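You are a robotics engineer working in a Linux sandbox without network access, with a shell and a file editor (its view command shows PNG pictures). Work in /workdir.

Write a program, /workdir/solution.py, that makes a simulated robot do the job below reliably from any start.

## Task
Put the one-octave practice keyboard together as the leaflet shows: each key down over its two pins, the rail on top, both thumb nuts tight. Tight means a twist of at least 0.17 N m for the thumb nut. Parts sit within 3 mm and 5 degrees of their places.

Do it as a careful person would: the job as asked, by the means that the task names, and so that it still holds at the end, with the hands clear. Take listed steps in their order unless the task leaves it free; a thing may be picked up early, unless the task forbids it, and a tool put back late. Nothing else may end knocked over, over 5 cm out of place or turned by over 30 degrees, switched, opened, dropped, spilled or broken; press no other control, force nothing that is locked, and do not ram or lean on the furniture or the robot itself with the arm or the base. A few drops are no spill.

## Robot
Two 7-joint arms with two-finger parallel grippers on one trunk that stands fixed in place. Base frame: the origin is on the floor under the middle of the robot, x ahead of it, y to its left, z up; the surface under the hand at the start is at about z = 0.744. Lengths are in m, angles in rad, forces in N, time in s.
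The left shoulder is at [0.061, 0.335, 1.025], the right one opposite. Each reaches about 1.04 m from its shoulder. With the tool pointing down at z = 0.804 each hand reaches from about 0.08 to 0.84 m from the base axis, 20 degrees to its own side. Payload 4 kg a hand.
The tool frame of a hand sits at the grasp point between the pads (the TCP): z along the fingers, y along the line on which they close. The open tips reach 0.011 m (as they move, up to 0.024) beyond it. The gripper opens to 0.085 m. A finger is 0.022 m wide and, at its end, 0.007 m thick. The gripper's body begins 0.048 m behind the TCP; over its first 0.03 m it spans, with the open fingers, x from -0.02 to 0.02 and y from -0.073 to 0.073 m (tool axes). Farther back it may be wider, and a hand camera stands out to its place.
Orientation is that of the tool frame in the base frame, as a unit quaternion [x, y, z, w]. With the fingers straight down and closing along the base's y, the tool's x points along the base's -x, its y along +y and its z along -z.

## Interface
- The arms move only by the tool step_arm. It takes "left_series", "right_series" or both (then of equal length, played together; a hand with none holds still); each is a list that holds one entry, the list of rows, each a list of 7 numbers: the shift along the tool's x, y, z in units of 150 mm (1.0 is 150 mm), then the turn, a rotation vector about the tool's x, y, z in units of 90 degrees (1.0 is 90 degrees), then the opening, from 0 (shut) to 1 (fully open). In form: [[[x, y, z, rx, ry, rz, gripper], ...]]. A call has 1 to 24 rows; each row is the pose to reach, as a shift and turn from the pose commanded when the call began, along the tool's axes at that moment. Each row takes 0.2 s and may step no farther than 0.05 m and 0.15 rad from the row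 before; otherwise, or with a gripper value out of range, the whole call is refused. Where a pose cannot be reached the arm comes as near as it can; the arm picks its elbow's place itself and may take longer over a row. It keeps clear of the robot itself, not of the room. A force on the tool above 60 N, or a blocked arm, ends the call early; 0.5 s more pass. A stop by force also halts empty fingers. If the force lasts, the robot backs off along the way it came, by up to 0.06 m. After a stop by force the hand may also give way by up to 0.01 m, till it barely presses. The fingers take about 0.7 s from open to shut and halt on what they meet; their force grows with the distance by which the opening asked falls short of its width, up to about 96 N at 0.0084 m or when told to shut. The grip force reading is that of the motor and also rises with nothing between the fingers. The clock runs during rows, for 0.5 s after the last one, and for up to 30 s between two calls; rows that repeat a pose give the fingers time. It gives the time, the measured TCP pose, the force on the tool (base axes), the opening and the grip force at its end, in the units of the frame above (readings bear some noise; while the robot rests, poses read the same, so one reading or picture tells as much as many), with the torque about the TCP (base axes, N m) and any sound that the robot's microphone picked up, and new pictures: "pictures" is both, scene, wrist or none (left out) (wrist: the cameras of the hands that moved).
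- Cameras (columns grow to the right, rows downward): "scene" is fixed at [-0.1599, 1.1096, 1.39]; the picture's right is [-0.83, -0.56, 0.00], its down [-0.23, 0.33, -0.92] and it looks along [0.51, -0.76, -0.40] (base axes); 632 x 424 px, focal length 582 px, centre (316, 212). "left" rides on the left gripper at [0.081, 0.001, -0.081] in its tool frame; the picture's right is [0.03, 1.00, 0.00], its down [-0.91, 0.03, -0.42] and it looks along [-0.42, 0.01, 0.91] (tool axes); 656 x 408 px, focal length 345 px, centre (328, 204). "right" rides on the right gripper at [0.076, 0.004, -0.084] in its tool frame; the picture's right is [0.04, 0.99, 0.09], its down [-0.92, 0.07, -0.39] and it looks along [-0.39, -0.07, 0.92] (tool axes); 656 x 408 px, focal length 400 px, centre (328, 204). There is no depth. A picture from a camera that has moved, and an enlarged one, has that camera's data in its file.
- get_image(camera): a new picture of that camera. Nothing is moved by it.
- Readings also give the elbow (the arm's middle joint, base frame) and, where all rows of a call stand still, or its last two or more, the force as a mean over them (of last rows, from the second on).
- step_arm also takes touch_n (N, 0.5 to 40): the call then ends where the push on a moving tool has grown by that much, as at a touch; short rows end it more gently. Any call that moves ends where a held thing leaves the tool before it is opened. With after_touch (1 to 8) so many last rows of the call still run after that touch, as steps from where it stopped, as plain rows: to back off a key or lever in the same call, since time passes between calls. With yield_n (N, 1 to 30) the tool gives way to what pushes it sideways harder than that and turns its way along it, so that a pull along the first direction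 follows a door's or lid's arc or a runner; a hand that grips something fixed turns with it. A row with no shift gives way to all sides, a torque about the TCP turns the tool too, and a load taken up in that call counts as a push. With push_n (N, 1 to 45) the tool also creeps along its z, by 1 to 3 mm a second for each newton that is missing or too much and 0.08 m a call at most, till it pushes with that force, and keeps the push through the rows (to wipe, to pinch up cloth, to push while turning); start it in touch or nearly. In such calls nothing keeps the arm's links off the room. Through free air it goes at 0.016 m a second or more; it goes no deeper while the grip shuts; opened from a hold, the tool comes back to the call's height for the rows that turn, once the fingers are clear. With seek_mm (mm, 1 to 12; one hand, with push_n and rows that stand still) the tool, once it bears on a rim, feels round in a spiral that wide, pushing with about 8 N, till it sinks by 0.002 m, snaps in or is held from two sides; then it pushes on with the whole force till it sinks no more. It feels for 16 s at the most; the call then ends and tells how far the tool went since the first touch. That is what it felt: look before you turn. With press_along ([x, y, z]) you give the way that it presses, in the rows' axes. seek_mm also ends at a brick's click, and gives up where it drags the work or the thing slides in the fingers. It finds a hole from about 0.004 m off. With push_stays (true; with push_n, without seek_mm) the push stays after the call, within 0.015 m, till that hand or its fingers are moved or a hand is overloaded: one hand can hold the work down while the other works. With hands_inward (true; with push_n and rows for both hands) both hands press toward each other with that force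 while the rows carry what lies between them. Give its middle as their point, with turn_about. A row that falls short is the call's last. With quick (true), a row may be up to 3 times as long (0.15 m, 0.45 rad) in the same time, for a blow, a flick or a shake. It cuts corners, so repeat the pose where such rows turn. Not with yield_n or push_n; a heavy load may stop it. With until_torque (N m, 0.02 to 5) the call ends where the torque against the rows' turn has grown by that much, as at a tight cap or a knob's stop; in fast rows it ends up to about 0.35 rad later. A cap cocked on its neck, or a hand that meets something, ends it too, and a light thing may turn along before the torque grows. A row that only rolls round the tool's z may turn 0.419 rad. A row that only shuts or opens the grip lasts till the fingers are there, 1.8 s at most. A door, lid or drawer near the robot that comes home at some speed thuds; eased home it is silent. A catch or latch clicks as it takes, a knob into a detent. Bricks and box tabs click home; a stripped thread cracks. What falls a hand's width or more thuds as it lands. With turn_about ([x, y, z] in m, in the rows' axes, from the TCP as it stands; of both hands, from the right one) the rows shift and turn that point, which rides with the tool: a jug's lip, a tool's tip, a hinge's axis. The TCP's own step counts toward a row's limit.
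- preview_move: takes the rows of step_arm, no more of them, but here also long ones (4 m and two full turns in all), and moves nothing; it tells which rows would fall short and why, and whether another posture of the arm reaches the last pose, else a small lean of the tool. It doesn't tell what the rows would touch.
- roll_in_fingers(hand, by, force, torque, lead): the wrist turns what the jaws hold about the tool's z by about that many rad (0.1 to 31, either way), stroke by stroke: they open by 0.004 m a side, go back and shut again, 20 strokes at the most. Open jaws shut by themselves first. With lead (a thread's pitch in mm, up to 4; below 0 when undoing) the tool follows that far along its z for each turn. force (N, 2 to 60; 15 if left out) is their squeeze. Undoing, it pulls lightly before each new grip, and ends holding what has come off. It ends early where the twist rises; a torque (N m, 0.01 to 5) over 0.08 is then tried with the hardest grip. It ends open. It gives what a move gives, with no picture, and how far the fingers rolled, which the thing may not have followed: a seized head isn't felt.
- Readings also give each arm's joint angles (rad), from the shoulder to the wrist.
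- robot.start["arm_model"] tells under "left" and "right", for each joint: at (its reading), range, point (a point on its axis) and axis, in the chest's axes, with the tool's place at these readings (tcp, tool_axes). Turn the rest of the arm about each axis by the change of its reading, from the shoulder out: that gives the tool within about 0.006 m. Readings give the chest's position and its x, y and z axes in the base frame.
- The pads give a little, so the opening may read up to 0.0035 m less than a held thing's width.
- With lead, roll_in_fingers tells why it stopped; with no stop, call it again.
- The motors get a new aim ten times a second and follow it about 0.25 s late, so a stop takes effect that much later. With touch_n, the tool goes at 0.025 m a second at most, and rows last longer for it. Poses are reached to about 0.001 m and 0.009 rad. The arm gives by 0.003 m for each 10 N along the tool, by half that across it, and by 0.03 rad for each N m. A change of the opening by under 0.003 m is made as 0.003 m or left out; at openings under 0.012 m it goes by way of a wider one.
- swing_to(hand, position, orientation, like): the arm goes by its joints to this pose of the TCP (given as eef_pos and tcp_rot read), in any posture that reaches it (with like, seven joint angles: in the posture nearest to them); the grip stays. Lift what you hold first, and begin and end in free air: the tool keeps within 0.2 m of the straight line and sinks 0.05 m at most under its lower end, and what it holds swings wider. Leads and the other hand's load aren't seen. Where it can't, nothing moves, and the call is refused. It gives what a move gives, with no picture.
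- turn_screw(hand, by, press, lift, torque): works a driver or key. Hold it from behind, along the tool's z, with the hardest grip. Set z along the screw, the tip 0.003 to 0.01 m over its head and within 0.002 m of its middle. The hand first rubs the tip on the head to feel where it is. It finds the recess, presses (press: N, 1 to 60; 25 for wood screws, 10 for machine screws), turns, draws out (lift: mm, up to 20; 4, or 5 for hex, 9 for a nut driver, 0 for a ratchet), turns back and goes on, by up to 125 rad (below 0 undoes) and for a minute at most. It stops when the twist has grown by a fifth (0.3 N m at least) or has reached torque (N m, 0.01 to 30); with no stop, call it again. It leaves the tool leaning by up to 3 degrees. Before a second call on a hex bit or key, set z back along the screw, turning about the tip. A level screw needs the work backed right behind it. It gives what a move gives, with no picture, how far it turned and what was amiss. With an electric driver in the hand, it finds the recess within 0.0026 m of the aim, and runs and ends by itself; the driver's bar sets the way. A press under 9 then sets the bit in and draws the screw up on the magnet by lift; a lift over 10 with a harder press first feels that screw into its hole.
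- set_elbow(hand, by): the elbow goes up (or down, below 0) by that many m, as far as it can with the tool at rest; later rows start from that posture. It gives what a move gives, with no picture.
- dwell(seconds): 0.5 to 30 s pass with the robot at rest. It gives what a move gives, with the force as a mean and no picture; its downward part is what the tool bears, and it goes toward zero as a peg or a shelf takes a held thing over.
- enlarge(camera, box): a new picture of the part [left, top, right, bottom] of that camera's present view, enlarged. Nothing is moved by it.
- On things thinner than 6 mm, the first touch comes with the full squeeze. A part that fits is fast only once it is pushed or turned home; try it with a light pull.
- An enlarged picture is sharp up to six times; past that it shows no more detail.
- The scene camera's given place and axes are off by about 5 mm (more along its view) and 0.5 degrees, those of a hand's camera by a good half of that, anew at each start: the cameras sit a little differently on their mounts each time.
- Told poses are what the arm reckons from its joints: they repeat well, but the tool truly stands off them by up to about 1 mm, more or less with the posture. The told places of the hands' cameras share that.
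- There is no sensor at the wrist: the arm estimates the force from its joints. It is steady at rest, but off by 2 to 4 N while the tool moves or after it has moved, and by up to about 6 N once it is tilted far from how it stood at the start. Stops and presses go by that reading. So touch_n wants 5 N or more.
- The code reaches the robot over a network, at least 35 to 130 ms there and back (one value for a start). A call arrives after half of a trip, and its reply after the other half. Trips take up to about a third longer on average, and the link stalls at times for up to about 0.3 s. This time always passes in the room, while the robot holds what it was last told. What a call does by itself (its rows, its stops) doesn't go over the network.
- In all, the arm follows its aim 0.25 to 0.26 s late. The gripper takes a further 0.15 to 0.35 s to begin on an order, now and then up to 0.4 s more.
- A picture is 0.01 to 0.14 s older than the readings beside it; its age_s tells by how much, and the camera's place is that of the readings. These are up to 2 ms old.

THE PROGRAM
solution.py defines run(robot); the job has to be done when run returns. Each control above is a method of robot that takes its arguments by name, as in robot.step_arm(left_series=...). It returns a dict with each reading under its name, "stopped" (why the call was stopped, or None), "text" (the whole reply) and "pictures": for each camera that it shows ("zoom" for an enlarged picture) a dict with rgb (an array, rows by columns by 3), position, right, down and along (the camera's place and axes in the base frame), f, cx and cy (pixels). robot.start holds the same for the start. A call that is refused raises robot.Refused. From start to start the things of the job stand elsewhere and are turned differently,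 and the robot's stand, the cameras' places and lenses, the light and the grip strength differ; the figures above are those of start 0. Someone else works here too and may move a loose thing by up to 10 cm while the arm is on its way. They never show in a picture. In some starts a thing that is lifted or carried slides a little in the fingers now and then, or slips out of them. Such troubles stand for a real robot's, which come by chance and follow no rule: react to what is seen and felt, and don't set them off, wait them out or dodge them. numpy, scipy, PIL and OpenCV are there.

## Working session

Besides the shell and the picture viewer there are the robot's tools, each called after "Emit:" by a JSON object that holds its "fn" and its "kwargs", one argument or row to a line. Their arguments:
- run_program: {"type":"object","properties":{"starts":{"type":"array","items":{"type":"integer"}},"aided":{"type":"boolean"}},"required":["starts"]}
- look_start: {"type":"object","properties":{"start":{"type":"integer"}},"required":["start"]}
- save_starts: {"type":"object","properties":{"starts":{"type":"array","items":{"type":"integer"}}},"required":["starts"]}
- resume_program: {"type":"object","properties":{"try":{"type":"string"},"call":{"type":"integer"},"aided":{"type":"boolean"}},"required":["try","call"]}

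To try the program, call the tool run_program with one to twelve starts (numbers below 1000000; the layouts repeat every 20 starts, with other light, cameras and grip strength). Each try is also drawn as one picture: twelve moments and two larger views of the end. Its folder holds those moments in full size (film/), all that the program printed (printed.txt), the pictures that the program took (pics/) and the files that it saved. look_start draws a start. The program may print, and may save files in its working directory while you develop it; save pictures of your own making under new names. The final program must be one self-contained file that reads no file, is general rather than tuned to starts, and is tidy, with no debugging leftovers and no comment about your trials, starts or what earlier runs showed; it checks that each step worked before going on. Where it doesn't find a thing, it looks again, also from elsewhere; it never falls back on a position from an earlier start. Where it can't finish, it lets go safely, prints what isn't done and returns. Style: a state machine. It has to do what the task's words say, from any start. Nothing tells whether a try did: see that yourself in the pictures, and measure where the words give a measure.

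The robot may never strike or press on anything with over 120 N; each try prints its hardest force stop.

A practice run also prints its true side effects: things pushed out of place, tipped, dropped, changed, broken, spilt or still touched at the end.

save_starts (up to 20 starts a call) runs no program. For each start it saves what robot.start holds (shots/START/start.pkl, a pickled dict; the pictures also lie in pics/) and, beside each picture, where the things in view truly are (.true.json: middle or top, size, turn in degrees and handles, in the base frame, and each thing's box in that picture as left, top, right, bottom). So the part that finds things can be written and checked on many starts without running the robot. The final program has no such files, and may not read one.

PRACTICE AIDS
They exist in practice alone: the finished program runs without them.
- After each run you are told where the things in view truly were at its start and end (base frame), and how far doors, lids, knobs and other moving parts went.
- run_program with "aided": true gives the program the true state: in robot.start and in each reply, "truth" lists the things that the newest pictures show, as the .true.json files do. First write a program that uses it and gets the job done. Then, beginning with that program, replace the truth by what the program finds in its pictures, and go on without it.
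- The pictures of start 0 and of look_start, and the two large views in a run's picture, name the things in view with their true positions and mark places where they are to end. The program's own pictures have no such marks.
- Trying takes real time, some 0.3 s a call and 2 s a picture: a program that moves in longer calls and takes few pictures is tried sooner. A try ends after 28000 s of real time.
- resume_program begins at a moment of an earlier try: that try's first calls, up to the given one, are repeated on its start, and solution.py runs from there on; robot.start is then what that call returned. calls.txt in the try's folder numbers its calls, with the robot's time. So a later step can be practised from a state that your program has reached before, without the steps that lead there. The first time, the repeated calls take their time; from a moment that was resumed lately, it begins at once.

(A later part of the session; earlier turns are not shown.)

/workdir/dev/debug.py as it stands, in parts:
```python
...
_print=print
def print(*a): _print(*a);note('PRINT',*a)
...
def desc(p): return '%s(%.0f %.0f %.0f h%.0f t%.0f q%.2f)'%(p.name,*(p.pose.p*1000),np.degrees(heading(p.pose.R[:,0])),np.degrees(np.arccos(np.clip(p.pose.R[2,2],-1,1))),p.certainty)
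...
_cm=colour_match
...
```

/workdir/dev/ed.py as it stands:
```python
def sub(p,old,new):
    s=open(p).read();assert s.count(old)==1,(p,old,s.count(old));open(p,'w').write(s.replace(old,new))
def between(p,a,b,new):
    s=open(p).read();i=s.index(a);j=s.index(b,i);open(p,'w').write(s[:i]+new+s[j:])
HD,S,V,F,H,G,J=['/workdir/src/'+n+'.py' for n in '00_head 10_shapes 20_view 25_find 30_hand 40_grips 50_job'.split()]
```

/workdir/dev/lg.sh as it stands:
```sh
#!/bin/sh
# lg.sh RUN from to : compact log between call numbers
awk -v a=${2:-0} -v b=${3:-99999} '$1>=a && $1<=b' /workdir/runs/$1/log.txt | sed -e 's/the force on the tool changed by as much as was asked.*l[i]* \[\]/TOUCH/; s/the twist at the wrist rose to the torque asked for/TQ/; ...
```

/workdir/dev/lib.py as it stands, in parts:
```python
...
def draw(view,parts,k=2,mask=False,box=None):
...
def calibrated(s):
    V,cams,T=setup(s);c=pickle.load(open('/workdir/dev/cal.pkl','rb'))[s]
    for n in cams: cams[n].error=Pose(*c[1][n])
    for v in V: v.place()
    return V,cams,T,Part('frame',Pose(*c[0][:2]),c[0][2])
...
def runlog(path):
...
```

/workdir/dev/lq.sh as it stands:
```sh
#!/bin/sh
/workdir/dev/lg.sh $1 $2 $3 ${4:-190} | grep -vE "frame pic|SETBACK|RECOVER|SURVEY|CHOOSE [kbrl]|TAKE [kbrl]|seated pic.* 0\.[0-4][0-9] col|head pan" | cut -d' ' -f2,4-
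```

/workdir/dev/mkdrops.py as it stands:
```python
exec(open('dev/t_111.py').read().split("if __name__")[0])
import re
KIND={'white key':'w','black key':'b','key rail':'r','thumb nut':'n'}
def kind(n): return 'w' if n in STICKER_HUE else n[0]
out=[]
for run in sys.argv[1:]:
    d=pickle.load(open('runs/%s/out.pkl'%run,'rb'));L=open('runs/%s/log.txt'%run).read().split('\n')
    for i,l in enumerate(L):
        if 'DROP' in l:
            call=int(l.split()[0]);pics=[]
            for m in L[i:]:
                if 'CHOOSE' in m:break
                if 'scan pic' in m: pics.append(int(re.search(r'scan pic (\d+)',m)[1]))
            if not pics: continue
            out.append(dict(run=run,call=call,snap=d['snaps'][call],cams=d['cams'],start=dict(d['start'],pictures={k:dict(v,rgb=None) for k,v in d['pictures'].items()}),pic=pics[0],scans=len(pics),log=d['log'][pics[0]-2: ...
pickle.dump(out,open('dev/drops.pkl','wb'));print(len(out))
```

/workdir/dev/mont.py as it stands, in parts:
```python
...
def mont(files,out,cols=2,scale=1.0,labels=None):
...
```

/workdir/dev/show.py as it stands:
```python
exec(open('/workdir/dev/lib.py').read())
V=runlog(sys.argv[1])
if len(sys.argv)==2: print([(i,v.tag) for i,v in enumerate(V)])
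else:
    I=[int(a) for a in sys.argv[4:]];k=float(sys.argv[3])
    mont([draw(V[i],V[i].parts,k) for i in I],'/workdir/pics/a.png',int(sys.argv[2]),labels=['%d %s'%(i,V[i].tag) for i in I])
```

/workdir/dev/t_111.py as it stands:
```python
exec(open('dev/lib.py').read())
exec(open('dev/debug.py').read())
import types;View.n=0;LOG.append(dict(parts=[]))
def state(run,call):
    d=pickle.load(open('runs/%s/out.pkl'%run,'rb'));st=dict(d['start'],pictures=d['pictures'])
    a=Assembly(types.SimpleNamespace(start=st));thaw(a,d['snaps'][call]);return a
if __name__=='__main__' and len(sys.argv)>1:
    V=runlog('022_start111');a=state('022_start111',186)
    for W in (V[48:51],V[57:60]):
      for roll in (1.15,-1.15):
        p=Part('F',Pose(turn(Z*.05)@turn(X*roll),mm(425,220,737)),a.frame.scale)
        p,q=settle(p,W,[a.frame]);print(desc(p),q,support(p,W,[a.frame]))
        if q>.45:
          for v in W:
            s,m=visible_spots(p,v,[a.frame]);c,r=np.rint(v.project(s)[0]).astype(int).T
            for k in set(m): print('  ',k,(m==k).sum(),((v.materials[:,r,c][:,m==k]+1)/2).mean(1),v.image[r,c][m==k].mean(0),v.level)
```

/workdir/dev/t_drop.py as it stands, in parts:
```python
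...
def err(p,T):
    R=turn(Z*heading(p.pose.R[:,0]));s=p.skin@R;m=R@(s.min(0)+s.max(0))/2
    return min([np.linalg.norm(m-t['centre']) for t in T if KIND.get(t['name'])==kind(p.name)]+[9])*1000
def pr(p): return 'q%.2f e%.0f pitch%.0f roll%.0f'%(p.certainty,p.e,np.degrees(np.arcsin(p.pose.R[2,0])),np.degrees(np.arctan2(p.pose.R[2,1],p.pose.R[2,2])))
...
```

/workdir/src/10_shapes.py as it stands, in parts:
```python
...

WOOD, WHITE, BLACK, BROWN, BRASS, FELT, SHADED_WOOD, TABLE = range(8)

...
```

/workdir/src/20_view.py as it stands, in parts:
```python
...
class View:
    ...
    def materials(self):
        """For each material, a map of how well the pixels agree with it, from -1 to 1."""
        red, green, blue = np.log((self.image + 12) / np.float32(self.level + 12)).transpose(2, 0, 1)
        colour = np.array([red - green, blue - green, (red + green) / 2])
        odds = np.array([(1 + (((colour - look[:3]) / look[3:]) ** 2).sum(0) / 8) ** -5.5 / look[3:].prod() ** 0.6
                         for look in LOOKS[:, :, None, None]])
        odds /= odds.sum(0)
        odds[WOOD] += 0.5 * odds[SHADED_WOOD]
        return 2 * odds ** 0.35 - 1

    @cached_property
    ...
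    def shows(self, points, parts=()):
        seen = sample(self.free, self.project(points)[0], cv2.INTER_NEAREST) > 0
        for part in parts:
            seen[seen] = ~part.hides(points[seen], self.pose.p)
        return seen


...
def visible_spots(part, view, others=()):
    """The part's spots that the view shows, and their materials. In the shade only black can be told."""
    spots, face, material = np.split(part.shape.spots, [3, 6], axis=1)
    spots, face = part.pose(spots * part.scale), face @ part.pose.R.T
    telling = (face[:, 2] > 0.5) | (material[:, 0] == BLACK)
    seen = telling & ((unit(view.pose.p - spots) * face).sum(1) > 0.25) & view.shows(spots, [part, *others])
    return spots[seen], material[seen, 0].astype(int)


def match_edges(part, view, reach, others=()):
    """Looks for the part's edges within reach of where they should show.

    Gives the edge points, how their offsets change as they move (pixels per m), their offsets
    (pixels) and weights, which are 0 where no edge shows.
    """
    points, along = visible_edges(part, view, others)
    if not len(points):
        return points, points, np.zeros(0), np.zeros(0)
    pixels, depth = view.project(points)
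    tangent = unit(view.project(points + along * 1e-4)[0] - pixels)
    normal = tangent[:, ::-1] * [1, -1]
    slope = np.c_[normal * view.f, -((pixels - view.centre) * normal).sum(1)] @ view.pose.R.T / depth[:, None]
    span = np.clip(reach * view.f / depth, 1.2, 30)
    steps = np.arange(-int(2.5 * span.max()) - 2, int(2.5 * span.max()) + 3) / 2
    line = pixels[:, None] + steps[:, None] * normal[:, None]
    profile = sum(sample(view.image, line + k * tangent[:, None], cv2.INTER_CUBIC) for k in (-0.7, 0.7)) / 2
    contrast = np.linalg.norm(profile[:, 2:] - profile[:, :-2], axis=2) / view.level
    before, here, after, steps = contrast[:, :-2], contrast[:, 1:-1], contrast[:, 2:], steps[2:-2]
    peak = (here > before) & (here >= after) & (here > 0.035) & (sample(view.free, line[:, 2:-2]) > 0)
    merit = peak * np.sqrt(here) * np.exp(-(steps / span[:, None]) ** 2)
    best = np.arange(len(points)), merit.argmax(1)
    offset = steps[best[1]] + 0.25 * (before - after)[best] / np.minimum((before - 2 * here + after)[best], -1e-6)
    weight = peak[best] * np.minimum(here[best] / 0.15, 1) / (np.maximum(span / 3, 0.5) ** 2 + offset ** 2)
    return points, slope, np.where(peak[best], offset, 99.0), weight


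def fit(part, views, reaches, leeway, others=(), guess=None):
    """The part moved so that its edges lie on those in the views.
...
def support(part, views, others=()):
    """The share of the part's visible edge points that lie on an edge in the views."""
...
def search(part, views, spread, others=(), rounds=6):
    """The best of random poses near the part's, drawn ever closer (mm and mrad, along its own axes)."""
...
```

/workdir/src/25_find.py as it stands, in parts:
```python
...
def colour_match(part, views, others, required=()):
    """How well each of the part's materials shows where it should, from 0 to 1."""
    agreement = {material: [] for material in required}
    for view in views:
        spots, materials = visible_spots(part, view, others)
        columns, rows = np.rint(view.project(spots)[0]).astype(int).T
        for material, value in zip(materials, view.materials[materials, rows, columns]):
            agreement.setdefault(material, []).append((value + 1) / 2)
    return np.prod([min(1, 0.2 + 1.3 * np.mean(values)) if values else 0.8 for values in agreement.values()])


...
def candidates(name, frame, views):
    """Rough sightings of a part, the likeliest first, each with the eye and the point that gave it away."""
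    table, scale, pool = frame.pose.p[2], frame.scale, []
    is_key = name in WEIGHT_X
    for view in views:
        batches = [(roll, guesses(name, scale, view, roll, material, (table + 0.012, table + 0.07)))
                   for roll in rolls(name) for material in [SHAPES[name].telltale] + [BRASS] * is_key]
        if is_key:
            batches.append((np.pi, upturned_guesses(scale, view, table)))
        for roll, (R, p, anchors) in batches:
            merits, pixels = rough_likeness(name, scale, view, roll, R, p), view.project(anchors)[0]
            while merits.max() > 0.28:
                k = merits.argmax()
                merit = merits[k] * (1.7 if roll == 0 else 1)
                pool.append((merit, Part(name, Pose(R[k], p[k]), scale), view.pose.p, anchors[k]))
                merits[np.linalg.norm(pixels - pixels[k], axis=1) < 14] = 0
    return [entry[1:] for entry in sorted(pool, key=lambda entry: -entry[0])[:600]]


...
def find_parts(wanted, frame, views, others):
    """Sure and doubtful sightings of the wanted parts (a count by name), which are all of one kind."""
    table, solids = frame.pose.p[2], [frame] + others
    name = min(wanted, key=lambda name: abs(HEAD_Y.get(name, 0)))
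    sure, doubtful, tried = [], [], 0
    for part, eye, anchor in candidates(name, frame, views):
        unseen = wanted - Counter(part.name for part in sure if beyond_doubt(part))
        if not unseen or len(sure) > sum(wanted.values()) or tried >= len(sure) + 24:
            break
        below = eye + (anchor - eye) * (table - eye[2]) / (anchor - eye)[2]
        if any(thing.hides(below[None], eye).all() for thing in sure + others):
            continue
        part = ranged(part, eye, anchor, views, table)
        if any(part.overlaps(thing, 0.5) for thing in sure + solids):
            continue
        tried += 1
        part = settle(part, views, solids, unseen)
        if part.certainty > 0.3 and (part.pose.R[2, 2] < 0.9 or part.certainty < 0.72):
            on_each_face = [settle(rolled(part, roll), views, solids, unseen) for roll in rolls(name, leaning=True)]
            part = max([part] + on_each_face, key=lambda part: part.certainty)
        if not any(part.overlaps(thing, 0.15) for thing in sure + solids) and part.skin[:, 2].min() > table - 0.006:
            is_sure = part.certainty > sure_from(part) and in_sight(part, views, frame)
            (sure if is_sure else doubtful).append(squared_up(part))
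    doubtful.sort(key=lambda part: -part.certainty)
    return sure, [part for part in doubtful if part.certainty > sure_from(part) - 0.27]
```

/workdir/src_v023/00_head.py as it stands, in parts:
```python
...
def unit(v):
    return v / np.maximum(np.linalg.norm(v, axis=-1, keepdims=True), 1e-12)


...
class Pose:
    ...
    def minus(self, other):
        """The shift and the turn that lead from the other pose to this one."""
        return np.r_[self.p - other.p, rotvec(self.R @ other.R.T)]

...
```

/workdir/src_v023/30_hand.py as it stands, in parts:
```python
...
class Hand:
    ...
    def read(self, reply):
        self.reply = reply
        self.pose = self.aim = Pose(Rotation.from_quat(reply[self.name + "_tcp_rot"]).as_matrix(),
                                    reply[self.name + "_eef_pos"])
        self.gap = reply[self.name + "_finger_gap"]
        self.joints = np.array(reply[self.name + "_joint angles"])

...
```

View /workdir/pics/a.png

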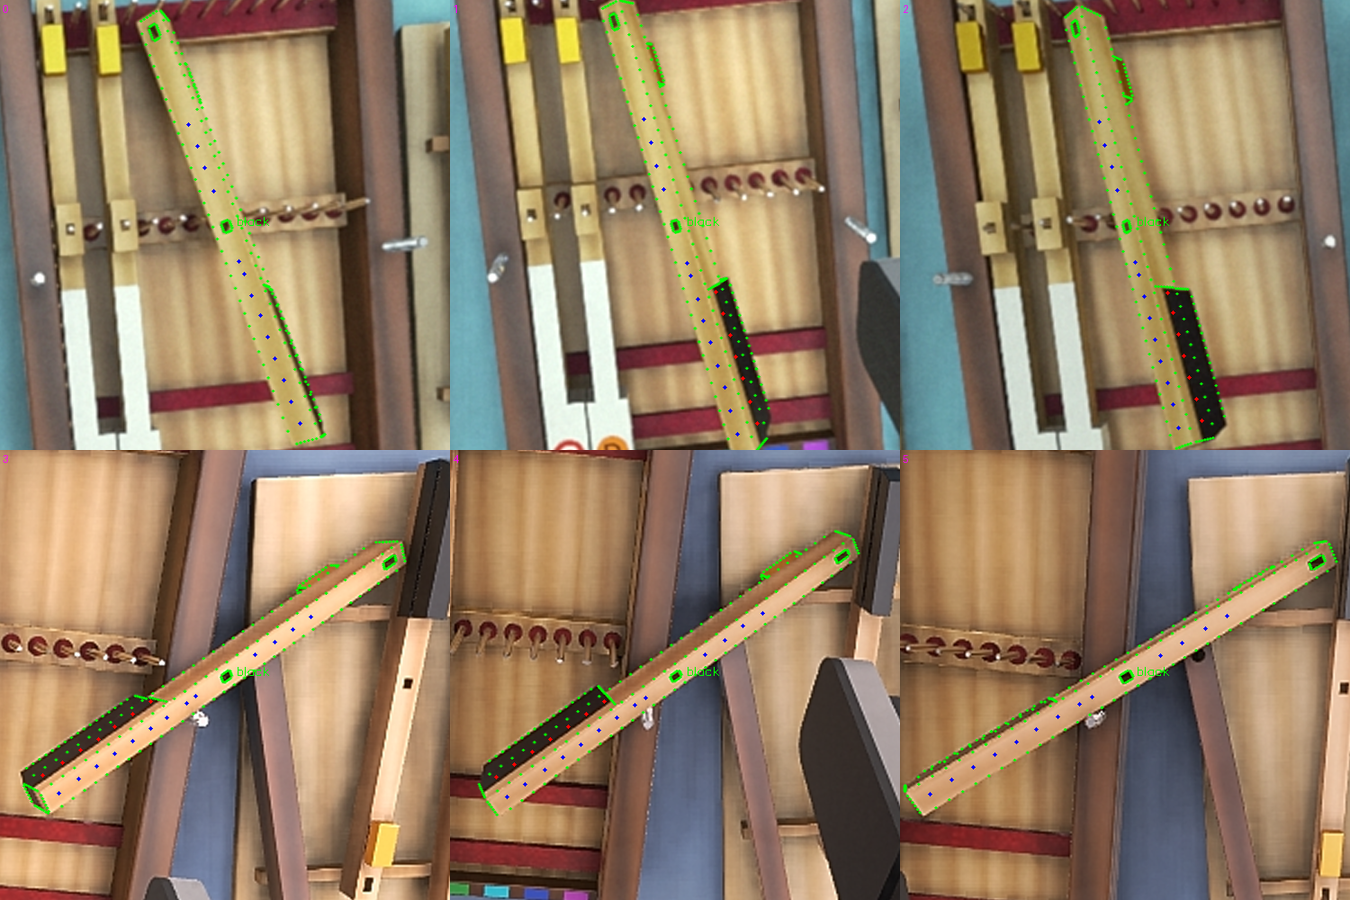

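```bash
cd /workdir && cat > /tmp/e8.py <<'E'
exec(open('/workdir/dev/ed.py').read())
sub(S,'SHADED_WOOD, TABLE = range(8)','SHADED_WOOD, TABLE, DARK = range(9)')
sub(V,'''        return 2 * odds ** 0.35 - 1
''','''        dark = np.maximum(odds[BLACK], np.clip((-0.7 - colour[2]) / 0.4, 0, 1) ** 3)
        return 2 * np.array([*odds, dark]) ** 0.35 - 1
''')
between(V,'''    """The part's spots that the view shows''','def match_edges','''    """The part's spots that the view shows, and their materials. Flanks tell only that black is dark."""
    spots, face, material = np.split(part.shape.spots, [3, 6], axis=1)
    spots, face, material = part.pose(spots * part.scale), face @ part.pose.R.T, material[:, 0].astype(int)
    lit, facing = face[:, 2] > 0.5, (unit(view.pose.p - spots) * face).sum(1) > 0.25
    seen = (lit | (material == BLACK)) & facing & view.shows(spots, [part, *others])
    return spots[seen], np.where(lit, material, DARK)[seen]


''')
sub(F,'merit = merits[k] * (1.7 if roll == 0 else 1)','merit = merits[k] * {0: 1.6, np.pi: 1.15}.get(roll, 1)')
sub(F,'tried >= len(sure) + 24','tried >= len(sure) + 36')
E
python /tmp/e8.py;  time python dev/t_drop.py 2>&1 | tail -30; time python dev/t_find.py
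```

```text
5 25/1:122 B n1 |SURE q0.80 e6 pitch8 roll80 5s
6 25/1:141 rail n20 |d q0.82 e1 pitch-0 roll89 13s
7 25/1:238 nut n1 |SURE q0.81 e9000 pitch0 roll0 0s
13 25/19:72 black n20 |d q0.61 e5 pitch-15 roll150 14s
14 25/19:154 black n20 |SURE q0.63 e5 pitch-17 roll168 d q0.56 e5 pitch-17 roll175 20s
15 25/19:224 F n3 |SURE q0.75 e2 pitch-0 roll0 SURE q0.71 e30 pitch2 roll-172 8s
16 25/3:20 C n1 | 33s
23 25/4:54 D n1 |SURE q0.68 e1 pitch-1 roll-48 12s
25 25/4:95 black n20 |SURE q0.70 e6 pitch-18 roll-168 19s
32 25/9:61 black n2 |SURE q0.67 e4 pitch-6 roll-152 19s
0: | D 7 0.72 | b 5 0.75 | r 1 0.86 | n 2 0.87 14s
1: | D 7 0.82 | b 5 0.80 | r 1 0.91 | n 2 0.89 6s
2: | D 7 0.83 | b 4 0.69 MISS t0.55/t4 | r 1 0.82 | n 2 0.81 19s
3: | D 7 0.79 | b 5 0.71 | r 1 0.85 | n 2 0.86 16s
4: | D 7 0.84 | b 5 0.87 | r 1 0.95 | n 2 0.86 6s
5: | D 7 0.76 | b 5 0.81 | r 1 0.92 | n 2 0.88 8s
6: | D 7 0.82 | b 5 0.80 | r 1 0.86 | n 2 0.84 9s
7: | D 7 0.77 | b 5 0.76 | r 1 0.80 | n 2 0.80 f0.52/t63 15s
8: | D 7 0.78 | b 5 0.68 | r 1 0.80 | n 2 0.81 17s
9: | D 7 0.76 | b 5 0.78 | r 1 0.78 f0.59/t83 | n 2 0.72 23s
10: | D 7 0.76 | b 5 0.85 | r 1 0.86 | n 2 0.90 6s
11: | D 7 0.84 | b 5 0.67 | r 1 0.93 | n 2 0.89 22s
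12: | D 7 0.79 | b 5 0.81 | r 1 0.89 | n 2 0.91 7s
13: | D 7 0.75 f0.61/t156 | b 5 0.72 | r 1 0.80 f0.78/t90 | n 2 0.77 36s
14: | D 7 0.75 | b 5 0.72 | r 1 0.82 | n 1 0.78 MISS 23s
15: | D 7 0.82 | b 5 0.88 | r 1 0.93 | n 2 0.92 6s
16: | D 7 0.81 | b 5 0.76 | r 1 0.95 | n 2 0.93 6s
17: | D 7 0.82 | b 5 0.74 | r 1 0.91 | n 2 0.84 14s
18: | D 7 0.74 | b 5 0.75 | r 1 0.77 f0.64/t66 | n 2 0.83 37s
19: | D 7 0.76 f0.59/t178 | b 5 0.81 | r 1 0.86 | n 2 0.84 9s
40: | D 7 0.82 | b 5 0.85 | r 1 0.90 | n 2 0.86 7s
42: | D 7 0.87 | b 5 0.70 | r 1 0.86 | n 2 0.82 24s
real	2m43.326s
user	5m3.202s
sys	0m3.002s

real	2m56.497s
user	5m24.051s
sys	0m7.186s
```

```bash
cd /workdir && cat > /tmp/t.py <<'E'
exec(open('dev/t_drop.py').read())
def one(s):
    V,cams,T,f=calibrated(s);W=[v for v in V if v.hand=='right' and v.tag in('survey','extra','find')];o=''
    for rep in range(2):
        S,D=find_parts(Counter(['black']*5),f,W,[])
        for p in S:p.e=err(p,T)
        o+='%d '%s+' | '.join(pr(p)+' c%.2f'%_cm(p,W,[f]) for p in S if p.certainty<.8)+'\n'
    return o
from multiprocessing import Pool
with Pool(2) as p: _print(''.join(p.map(one,[3,11,42,16,8,13])))
E
python /tmp/t.py
```

```text
3 q0.80 e1 pitch0 roll-0 c1.00 | q0.71 e1 pitch-0 roll-1 c0.83 | q0.76 e1 pitch-0 roll-1 c0.89
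3 q0.79 e1 pitch0 roll-0 c1.00 | q0.71 e1 pitch-0 roll-1 c0.83 | q0.76 e1 pitch-0 roll-1 c0.89
11 q0.67 e1 pitch-0 roll0 c0.77
11 q0.67 e1 pitch-0 roll0 c0.77
42 q0.70 e3 pitch-2 roll-180 c1.00
42 q0.70 e3 pitch-2 roll-180 c1.00
16 q0.76 e1 pitch-0 roll-0 c0.88
16 q0.76 e1 pitch-0 roll-0 c0.88
8 q0.68 e1 pitch-0 roll-1 c0.87 | q0.74 e1 pitch-0 roll0 c1.00 | q0.73 e1 pitch-0 roll-0 c1.00 | q0.75 e1 pitch0 roll0 c1.00 | q0.73 e1 pitch-0 roll-0 c1.00
8 q0.74 e1 pitch-0 roll0 c1.00 | q0.75 e1 pitch0 roll0 c1.00 | q0.73 e1 pitch-0 roll-0 c1.00 | q0.72 e1 pitch-0 roll-0 c1.00 | q0.68 e1 pitch-0 roll-1 c0.87
13 q0.74 e2 pitch0 roll-0 c0.91 | q0.77 e2 pitch0 roll0 c0.95
13 q0.74 e2 pitch0 roll-0 c0.91 | q0.76 e2 pitch0 roll0 c0.95
```

```bash
cd /workdir && cat > /tmp/e9.py <<'E'
exec(open('/workdir/dev/ed.py').read())
sub(F,'agreement.setdefault(material, [])','agreement.setdefault(BLACK if material == DARK else material, [])')
E
python /tmp/e9.py; python dev/t_drop.py 13 14 15 25 32 2>&1 | tail -30; python dev/t_find.py | awk '{$NF="";print}' | grep -E "MISS| [fFt][A-Z]*0"; dev/lq.sh 025_start3 790 812 | cut -c1-200; python dev/show.py 025_start3 2 1 264 265
```

```text
13 25/19:72 black n20 |SURE q0.75 e5 pitch-15 roll149 15s
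14 25/19:154 black n20 |SURE q0.79 e5 pitch-17 roll168 2s
15 25/19:224 F n3 |SURE q0.75 e2 pitch-0 roll0 SURE q0.72 e30 pitch2 roll-172 11s
25 25/4:95 black n20 |SURE q0.87 e6 pitch-18 roll-168 2s
32 25/9:61 black n2 |SURE q0.84 e4 pitch-6 roll-152 2s
2: | D 7 0.83 | b 4 0.79 MISS | r 1 0.82 | n 2 0.80 f0.51/t119 
9: | D 7 0.75 f0.50/t178 | b 5 0.78 | r 1 0.79 f0.65/t122 | n 2 0.75 
10: | D 7 0.76 f0.51/t176 | b 5 0.84 | r 1 0.86 | n 2 0.89 
13: | D 7 0.75 f0.61/t154 | b 5 0.81 | r 1 0.80 f0.76/t49 | n 2 0.71 
14: | D 7 0.76 | b 5 0.77 | r 1 0.81 | n 1 0.80 MISS 
16: | D 7 0.81 | b 5 0.87 | r 1 0.95 t0.63/t5 | n 2 0.93 
18: | D 7 0.75 | b 5 0.75 | r 1 0.77 f0.63/t77 | n 2 0.84 
19: | D 7 0.75 f0.59/t178 | b 5 0.80 | r 1 0.85 | n 2 0.84 
794 scan pic 260 [ 0.4 -0.33 0.74] new gone hints black(267 -137 802 h88 t166 q0.40)
801 scan pic 263 [0.46 0.52 0.74] new gone hints
801 plan G(446 97 799 h2 t91 q0.80) left cost 0.04 x -62 rot [-1.57 0. 0. ] slant 0.00 open 25.9 THEN G(404 5 881 h0 t45 q0.00) right cost 0.00 x 35 rot [0. 0. 0.] slant 0.00 open 27
806 refine [ 0.02 0.49 -0.39 0.36 2.85 0.08] 0.75
806 close pic 265 G(446 98 799 h2 t91 q0.00) sup 0.74 col 1.00
809 squeeze pic 265 14.9 0.0084 0.1 [3.5, -0.1, -1.1]
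810 PRINT key G, TAKE: the fingers did not close on the part
```

View /workdir/pics/a.png

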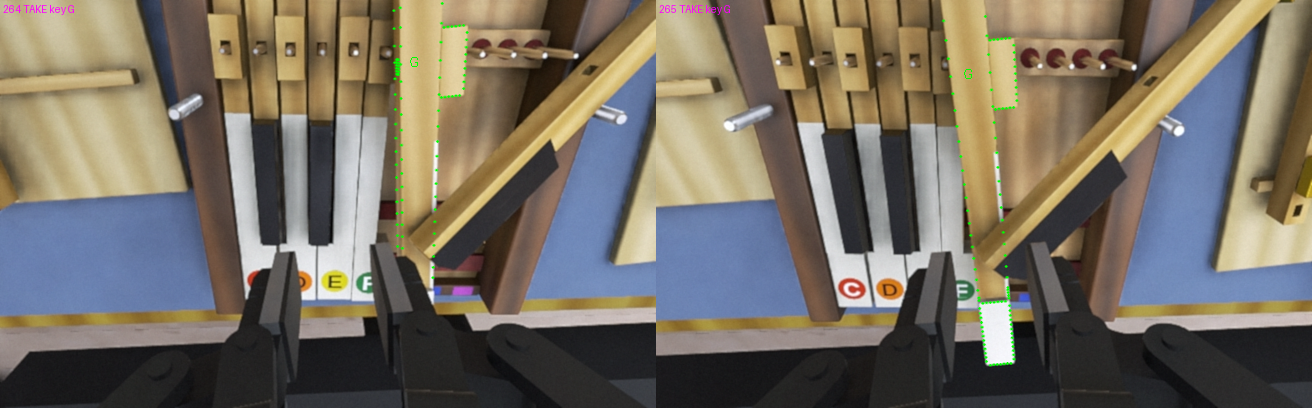

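```bash
cd /workdir && cat > /tmp/t.py <<'E'
exec(open('dev/t_111.py').read())
V=runlog('025_start10');P=V[61].parts;print([desc(p) for p in P],[support(p,[V[62]]) for p in P])
p=P[-1]
for sp in ((3,5,5,100,50,50),(3,8,8,200,60,60)):
    q,_=search(p,V[61:63],sp,[],rounds=8);q=fit(q,V[61:63],(2,2,1.5,1,1),(5,5,5,100,100,100));print(q.pose.minus(p.pose)*1000,support(q,[V[61]]),support(q,[V[62]]))
mont([draw(V[i],[p],1) for i in(61,62)],'pics/a.png',2,1)
E
python /tmp/t.py
```

```text
['F(363 -5 886 h-179 t45 q0.00)', 'F(363 -5 886 h-179 t44 q0.00)'] [np.float64(0.23391812865497075), np.float64(0.2982456140350877)]
[ 0.43  1.2  -1.06 37.77 -4.39 -3.41] 0.7887323943661971 0.26900584795321636
[  1.74   3.83  -3.52  50.1  -11.24 -11.12] 0.7702702702702703 0.3216374269005848
```

View /workdir/pics/a.png

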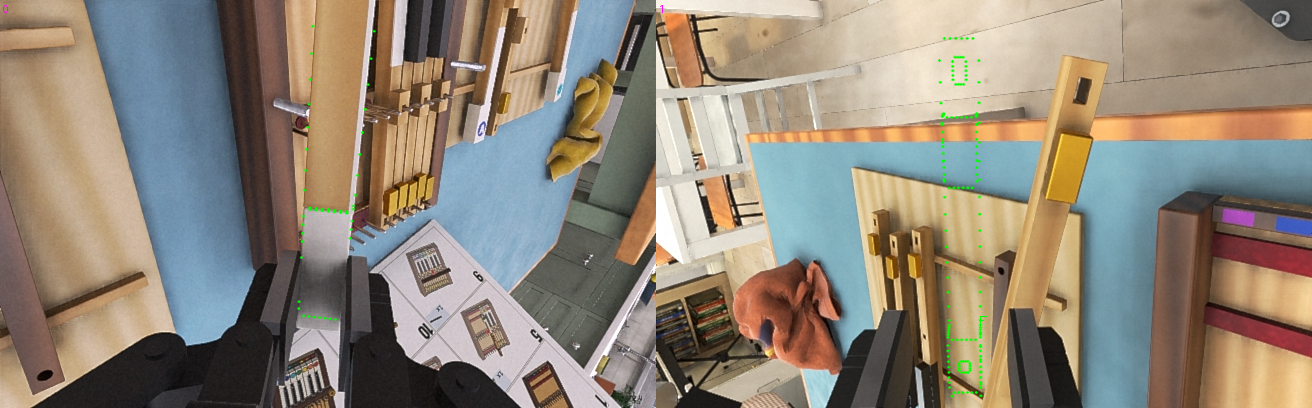

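```bash
cd /workdir && grep -H " plan " runs/0{16,20,22,25}_*/log.txt | grep -v "plan nut" | sed -E 's#runs/0([0-9]+)_start([0-9]+)/log.txt: *([0-9]+) .*plan ([a-zA-Z]+)\([^t]*t([0-9]+) q[^)]*\) (.)[a-z]* cost ([0-9.]+) x (-?[0-9]+) rot \[[^]]*\] slant ([0-9.]+) open [0-9.]+ *(THEN)?.*#\1/\2:\3 \4 t\5 \6 \7 \8 s\9#' | awk '$5>1.4' | tr '\n' ';'; echo; dev/lq.sh 025_start3 116 255 | grep -E "plan|PRINT|squeeze|DRAG|SHORT|SET_DOWN" | cut -c1-150;  dev/lq.sh 025_start4 83 326 | grep -E "DROP|plan|PRINT|squeeze|DRAG|SHORT|SET_DOWN" | cut -c1-150; dev/lq.sh 025_start19 110 272 | grep -E "plan|PRINT|squeeze|DRAG|SHORT|SET_DOWN|refine|close" | cut -c1-150
```

```text
16/2:329 black t93 r 1.63 -80 s0.00;20/15:369 black t0 r 1.50 35 s0.20;25/1:109 D t89 l 1.60 -62 s0.00;25/1:127 D t91 l 2.08 -45 s0.00;25/10:196 F t57 l 4.92 -121 s0.40;25/10:222 F t59 r 3.14 -132 s0.40;25/19:698 F t1 l 1.56 33 s0.20;25/3:68 C t94 l 1.83 -44 s0.00;25/3:143 D t160 r 5.85 -141 s0.40;25/3:165 D t160 l 2.85 43 s0.20;25/3:199 D t93 l 3.91 32 s0.00;25/3:638 F t79 l 2.56 108 s0.00;25/4:132 C t89 l 4.26 54 s0.20;25/4:242 D t90 l 2.42 43 s0.00;25/9:121 D t0 l 2.85 55 s0.40;25/9:298 F t0 l 3.60 110 s0.20;
122 PRINT key D, CHOOSE: there is no way to grip the part
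128 PRINT key D, CHOOSE: there is no way to grip the part
135 PRINT key D, CHOOSE: there is no way to grip the part
143 plan D(458 344 768 h-6 t160 q0.83) right cost 5.85 x -141 rot [ 3.14 0. -0.6 ] slant 0.40 open 37.0 THEN D(440 20 886 h30 t90 q0.00) left cost 0.0
146 SHORT right [0.28 0.32 0.85] [ 8.06 -36.91 7.48 -3.72 26.62 8.4 ] [1.557, 0.942, 0.194, 1.122, 0.457, 1.072, -1.78]
147 SHORT right [0.28 0.32 0.85] [ 8.26 -37.11 7.88 -3.15 26.65 6.49] [1.557, 0.941, 0.194, 1.124, 0.457, 1.07, -1.78]
156 SHORT right [0.28 0.32 0.85] [ 6.96 -35.31 10.18 2.83 20. 6.12] [1.328, 0.967, -0.321, 1.108, 0.895, 1.232, -2.011]
157 SHORT right [0.28 0.32 0.85] [ 7.06 -35.61 10.28 4.74 19.88 6.69] [1.328, 0.965, -0.323, 1.112, 0.895, 1.229, -2.011]
157 PRINT key D, TAKE: the arm does not get there
165 plan D(458 344 769 h-6 t160 q0.87) left cost 2.85 x 43 rot [3.14 0. 0. ] slant 0.20 open 25.3 THEN D(380 8 886 h0 t90 q0.00) right cost 0.86 x -22
174 squeeze pic 47 11.9 0.012 80.0 [2.3, 1.4, 0.4]
175 PRINT key D, TAKE: the part slipped out of the fingers
181 DRAG key D
199 plan D(542 357 758 h-2 t93 q0.71) left cost 3.91 x 32 rot [-1.57 0. 0. ] slant 0.00 open 21.9 THEN D(391 5 881 h0 t45 q0.00) right cost 1.02 x -33
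208 squeeze pic 55 14.9 0.0152 56.5 [1.7, -0.1, 2.9]
221 squeeze pic 57 11.9 0.0116 79.8 [-0.4, 0.6, -2.9]
236 plan black(472 -212 751 h-175 t0 q0.86) right cost 0.00 x 35 rot [0. 0. 0.] slant 0.00 open 22.9 
246 squeeze pic 63 11.9 0.012 79.1 [1.2, -1.5, -0.2]
83 DROP key C 0.85 [ 33.82 100.33 124.63]
89 DRAG key C
95 SHORT left [0.61 0.12 0.78] [ 0.33 -2.22 -8.7 5.86 -2.37 0.01] [0.035, 1.065, -0.691, 1.251, 0.698, 1.061, 2.461]
96 SHORT left [0.62 0.12 0.8 ] [-0.87 1.21 -4.8 0.37 5.99 0.01] [0.028, 1.03, -0.709, 1.237, 0.675, 1.112, 2.477]
116 DRAG key C
132 plan C(613 105 740 h-6 t89 q0.85) left cost 4.26 x 54 rot [1.57 0. 0. ] slant 0.20 open 21.8 THEN C(445 5 878 h180 t45 q0.00) right cost 1.18 x -4
141 squeeze pic 43 14.9 0.0161 36.4 [0.0, -2.0, 2.3]
157 squeeze pic 45 11.9 0.012 34.5 [1.5, 0.4, 1.2]
175 plan D(485 448 749 h177 t1 q0.88) left cost 0.00 x 35 rot [0. 0. 0.] slant 0.00 open 22.9 
185 squeeze pic 51 11.9 0.0115 35.6 [-1.3, 0.1, 2.3]
192 DROP key D 0.66 [ 12.61 108.02 124.11]
198 PRINT key D, CHOOSE: there is no way to grip the part
204 DRAG key D
210 SHORT left [0.6 0.13 0.78] [ -1.12 0.37 -15.5 2.11 1.89 -0. ] [-0.131, 1.232, -1.126, 1.337, 1.115, 1.246, 2.201]
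211 SHORT left [0.6 0.13 0.8 ] [ 0.7 0.44 -5.3 -2.11 -1.89 0. ] [-0.136, 1.196, -1.143, 1.325, 1.08, 1.278, 2.218]
224 DRAG key D
242 plan D(632 103 742 h-5 t90 q0.82) left cost 2.42 x 43 rot [1.57 0. 0. ] slant 0.00 open 21.9 THEN D(450 5 878 h180 t45 q0.00) right cost 0.86 x -2
251 squeeze pic 65 14.9 0.0151 39.4 [-0.2, -0.3, 1.0]
266 squeeze pic 67 11.9 0.0115 34.7 [1.7, -0.2, 1.1]
283 plan black(476 -267 749 h175 t1 q0.86) right cost 0.00 x 35 rot [0. 0. 0.] slant 0.00 open 22.9 
293 squeeze pic 73 11.9 0.0115 36.4 [1.1, -2.1, 1.7]
309 plan E(635 140 734 h-1 t1 q0.75) left cost 0.00 x 35 rot [0. 0. 0.] slant 0.00 open 22.9 
319 squeeze pic 79 11.9 0.0115 35.8 [-0.5, -0.7, 0.8]
326 DROP key E 0.49 [ 94.69 80.49 125.44]
116 DRAG key D
131 plan D(576 61 730 h-8 t0 q0.79) left cost 0.31 x 44 rot [0. 0. 0.] slant 0.00 open 23.2 
137 refine [ 1.11 0.54 1.67 0.09 -9.76 0.02] 0.85
137 close pic 38 D(577 61 731 h-8 t0 q0.00) sup 0.94 col 0.52
137 PRINT key D, TAKE: the part is no longer where it was
149 plan D(576 61 730 h-8 t0 q0.78) left cost 0.53 x 67 rot [0. 0. 0.] slant 0.00 open 23.2 
155 refine [0.64 0.37 1.44 5.98 2.41 0.03] 0.78
155 close pic 43 D(576 61 731 h-8 t1 q0.00) sup 0.93 col 0.83
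158 squeeze pic 43 12.2 0.0123 58.7 [-0.2, 0.2, 0.5]
159 PRINT key D, TAKE: the part slipped out of the fingers
171 plan D(578 57 730 h-9 t0 q0.82) left cost 0.23 x 44 rot [0. 0. 0.] slant 0.00 open 23.2 
177 refine [ 0.63 0.85 1.42 -1.44 -8.8 0.71] 0.84
177 close pic 48 D(579 58 731 h-9 t0 q0.00) sup 0.93 col 0.51
177 PRINT key D, TAKE: the part is no longer where it was
190 plan D(577 58 729 h-9 t1 q0.78) left cost 0.36 x 56 rot [0. 0. 0.] slant 0.00 open 23.2 
196 refine [ 1.13 0.55 1.76 4.68 -13.69 -0.87] 0.85
196 close pic 53 D(578 58 731 h-9 t0 q0.00) sup 0.91 col 0.45
196 PRINT key D, TAKE: the part is no longer where it was
209 plan D(577 58 729 h-9 t1 q0.75) left cost 0.66 x 56 rot [0. 0. 0.] slant 0.00 open 23.2 
215 refine [ 1.5 0.25 1.57 -3.64 -16.39 -0.92] 0.87
215 close pic 58 D(579 58 731 h-9 t0 q0.00) sup 0.94 col 0.47
215 PRINT key D, TAKE: the part is no longer where it was
227 plan D(578 58 729 h-9 t0 q0.77) left cost 0.81 x 56 rot [0. 0. 0.15] slant 0.00 open 23.2 
233 refine [ 0.26 0.51 1.7 -0.46 1.81 -0.44] 0.90
233 close pic 63 D(578 58 731 h-9 t0 q0.00) sup 0.95 col 1.00
236 squeeze pic 63 12.2 0.0123 63.1 [0.5, -0.4, -0.2]
253 plan black(464 -259 749 h180 t1 q0.86) right cost 0.00 x 35 rot [0. 0. 0.] slant 0.00 open 23.2 
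261 refine [ 1.7 -0.96 -1.77 9.31 -13.65 -0.34] 0.87
261 close pic 69 black(466 -260 747 h180 t1 q0.00) sup 0.84 col 1.00
264 squeeze pic 69 12.2 0.0123 63.3 [-0.3, -0.4, 1.4]
```

```bash
cd /workdir; python - <<'E'
import glob,re
o=[];c=[]
for f in sorted(glob.glob('runs/02[0245]_*/log.txt')):
    L=open(f).read().split('\n')
    for a,b in zip(L,L[1:]):
        if 'seated pic' in a and 'scan pic' in b and 'col' in a:
            w=a.split();q=float(w[-1])*float(w[-3])
            if q>.4:o.append('%s:%s %s %.2f'%(f[6:-8].replace('_start','/'),w[4],w[5],q))
        if 'close pic' in a:
            w=a.split();s,k=float(w[-3]),float(w[-1])
            if s+k<1.55:c.append('%.2f/%.2f%s'%(s,k,'X' if 'SETB' in b or 'PRINT' in b else ''))
print(o);print(c)
E
```

```text
['22/110:107 nut 0.81', '22/110:112 nut 0.83', '22/110:124 nut 0.73', '22/110:129 nut 0.74', '25/1:31 D 0.45', '25/1:168 rail 0.41', '25/10:53 F 0.44', '25/19:245 F 0.43', '25/3:134 E 0.79', '25/3:137 E 0.84', '25/3:143 E 0.84', '25/3:146 E 0.80', '25/3:149 E 0.76', '25/3:152 E 0.74', '25/3:155 E 0.81', '25/3:158 E 0.67', '25/3:161 E 0.84']
['0.94/0.52X', '0.93/0.51X', '0.91/0.45X', '0.94/0.47X']
```

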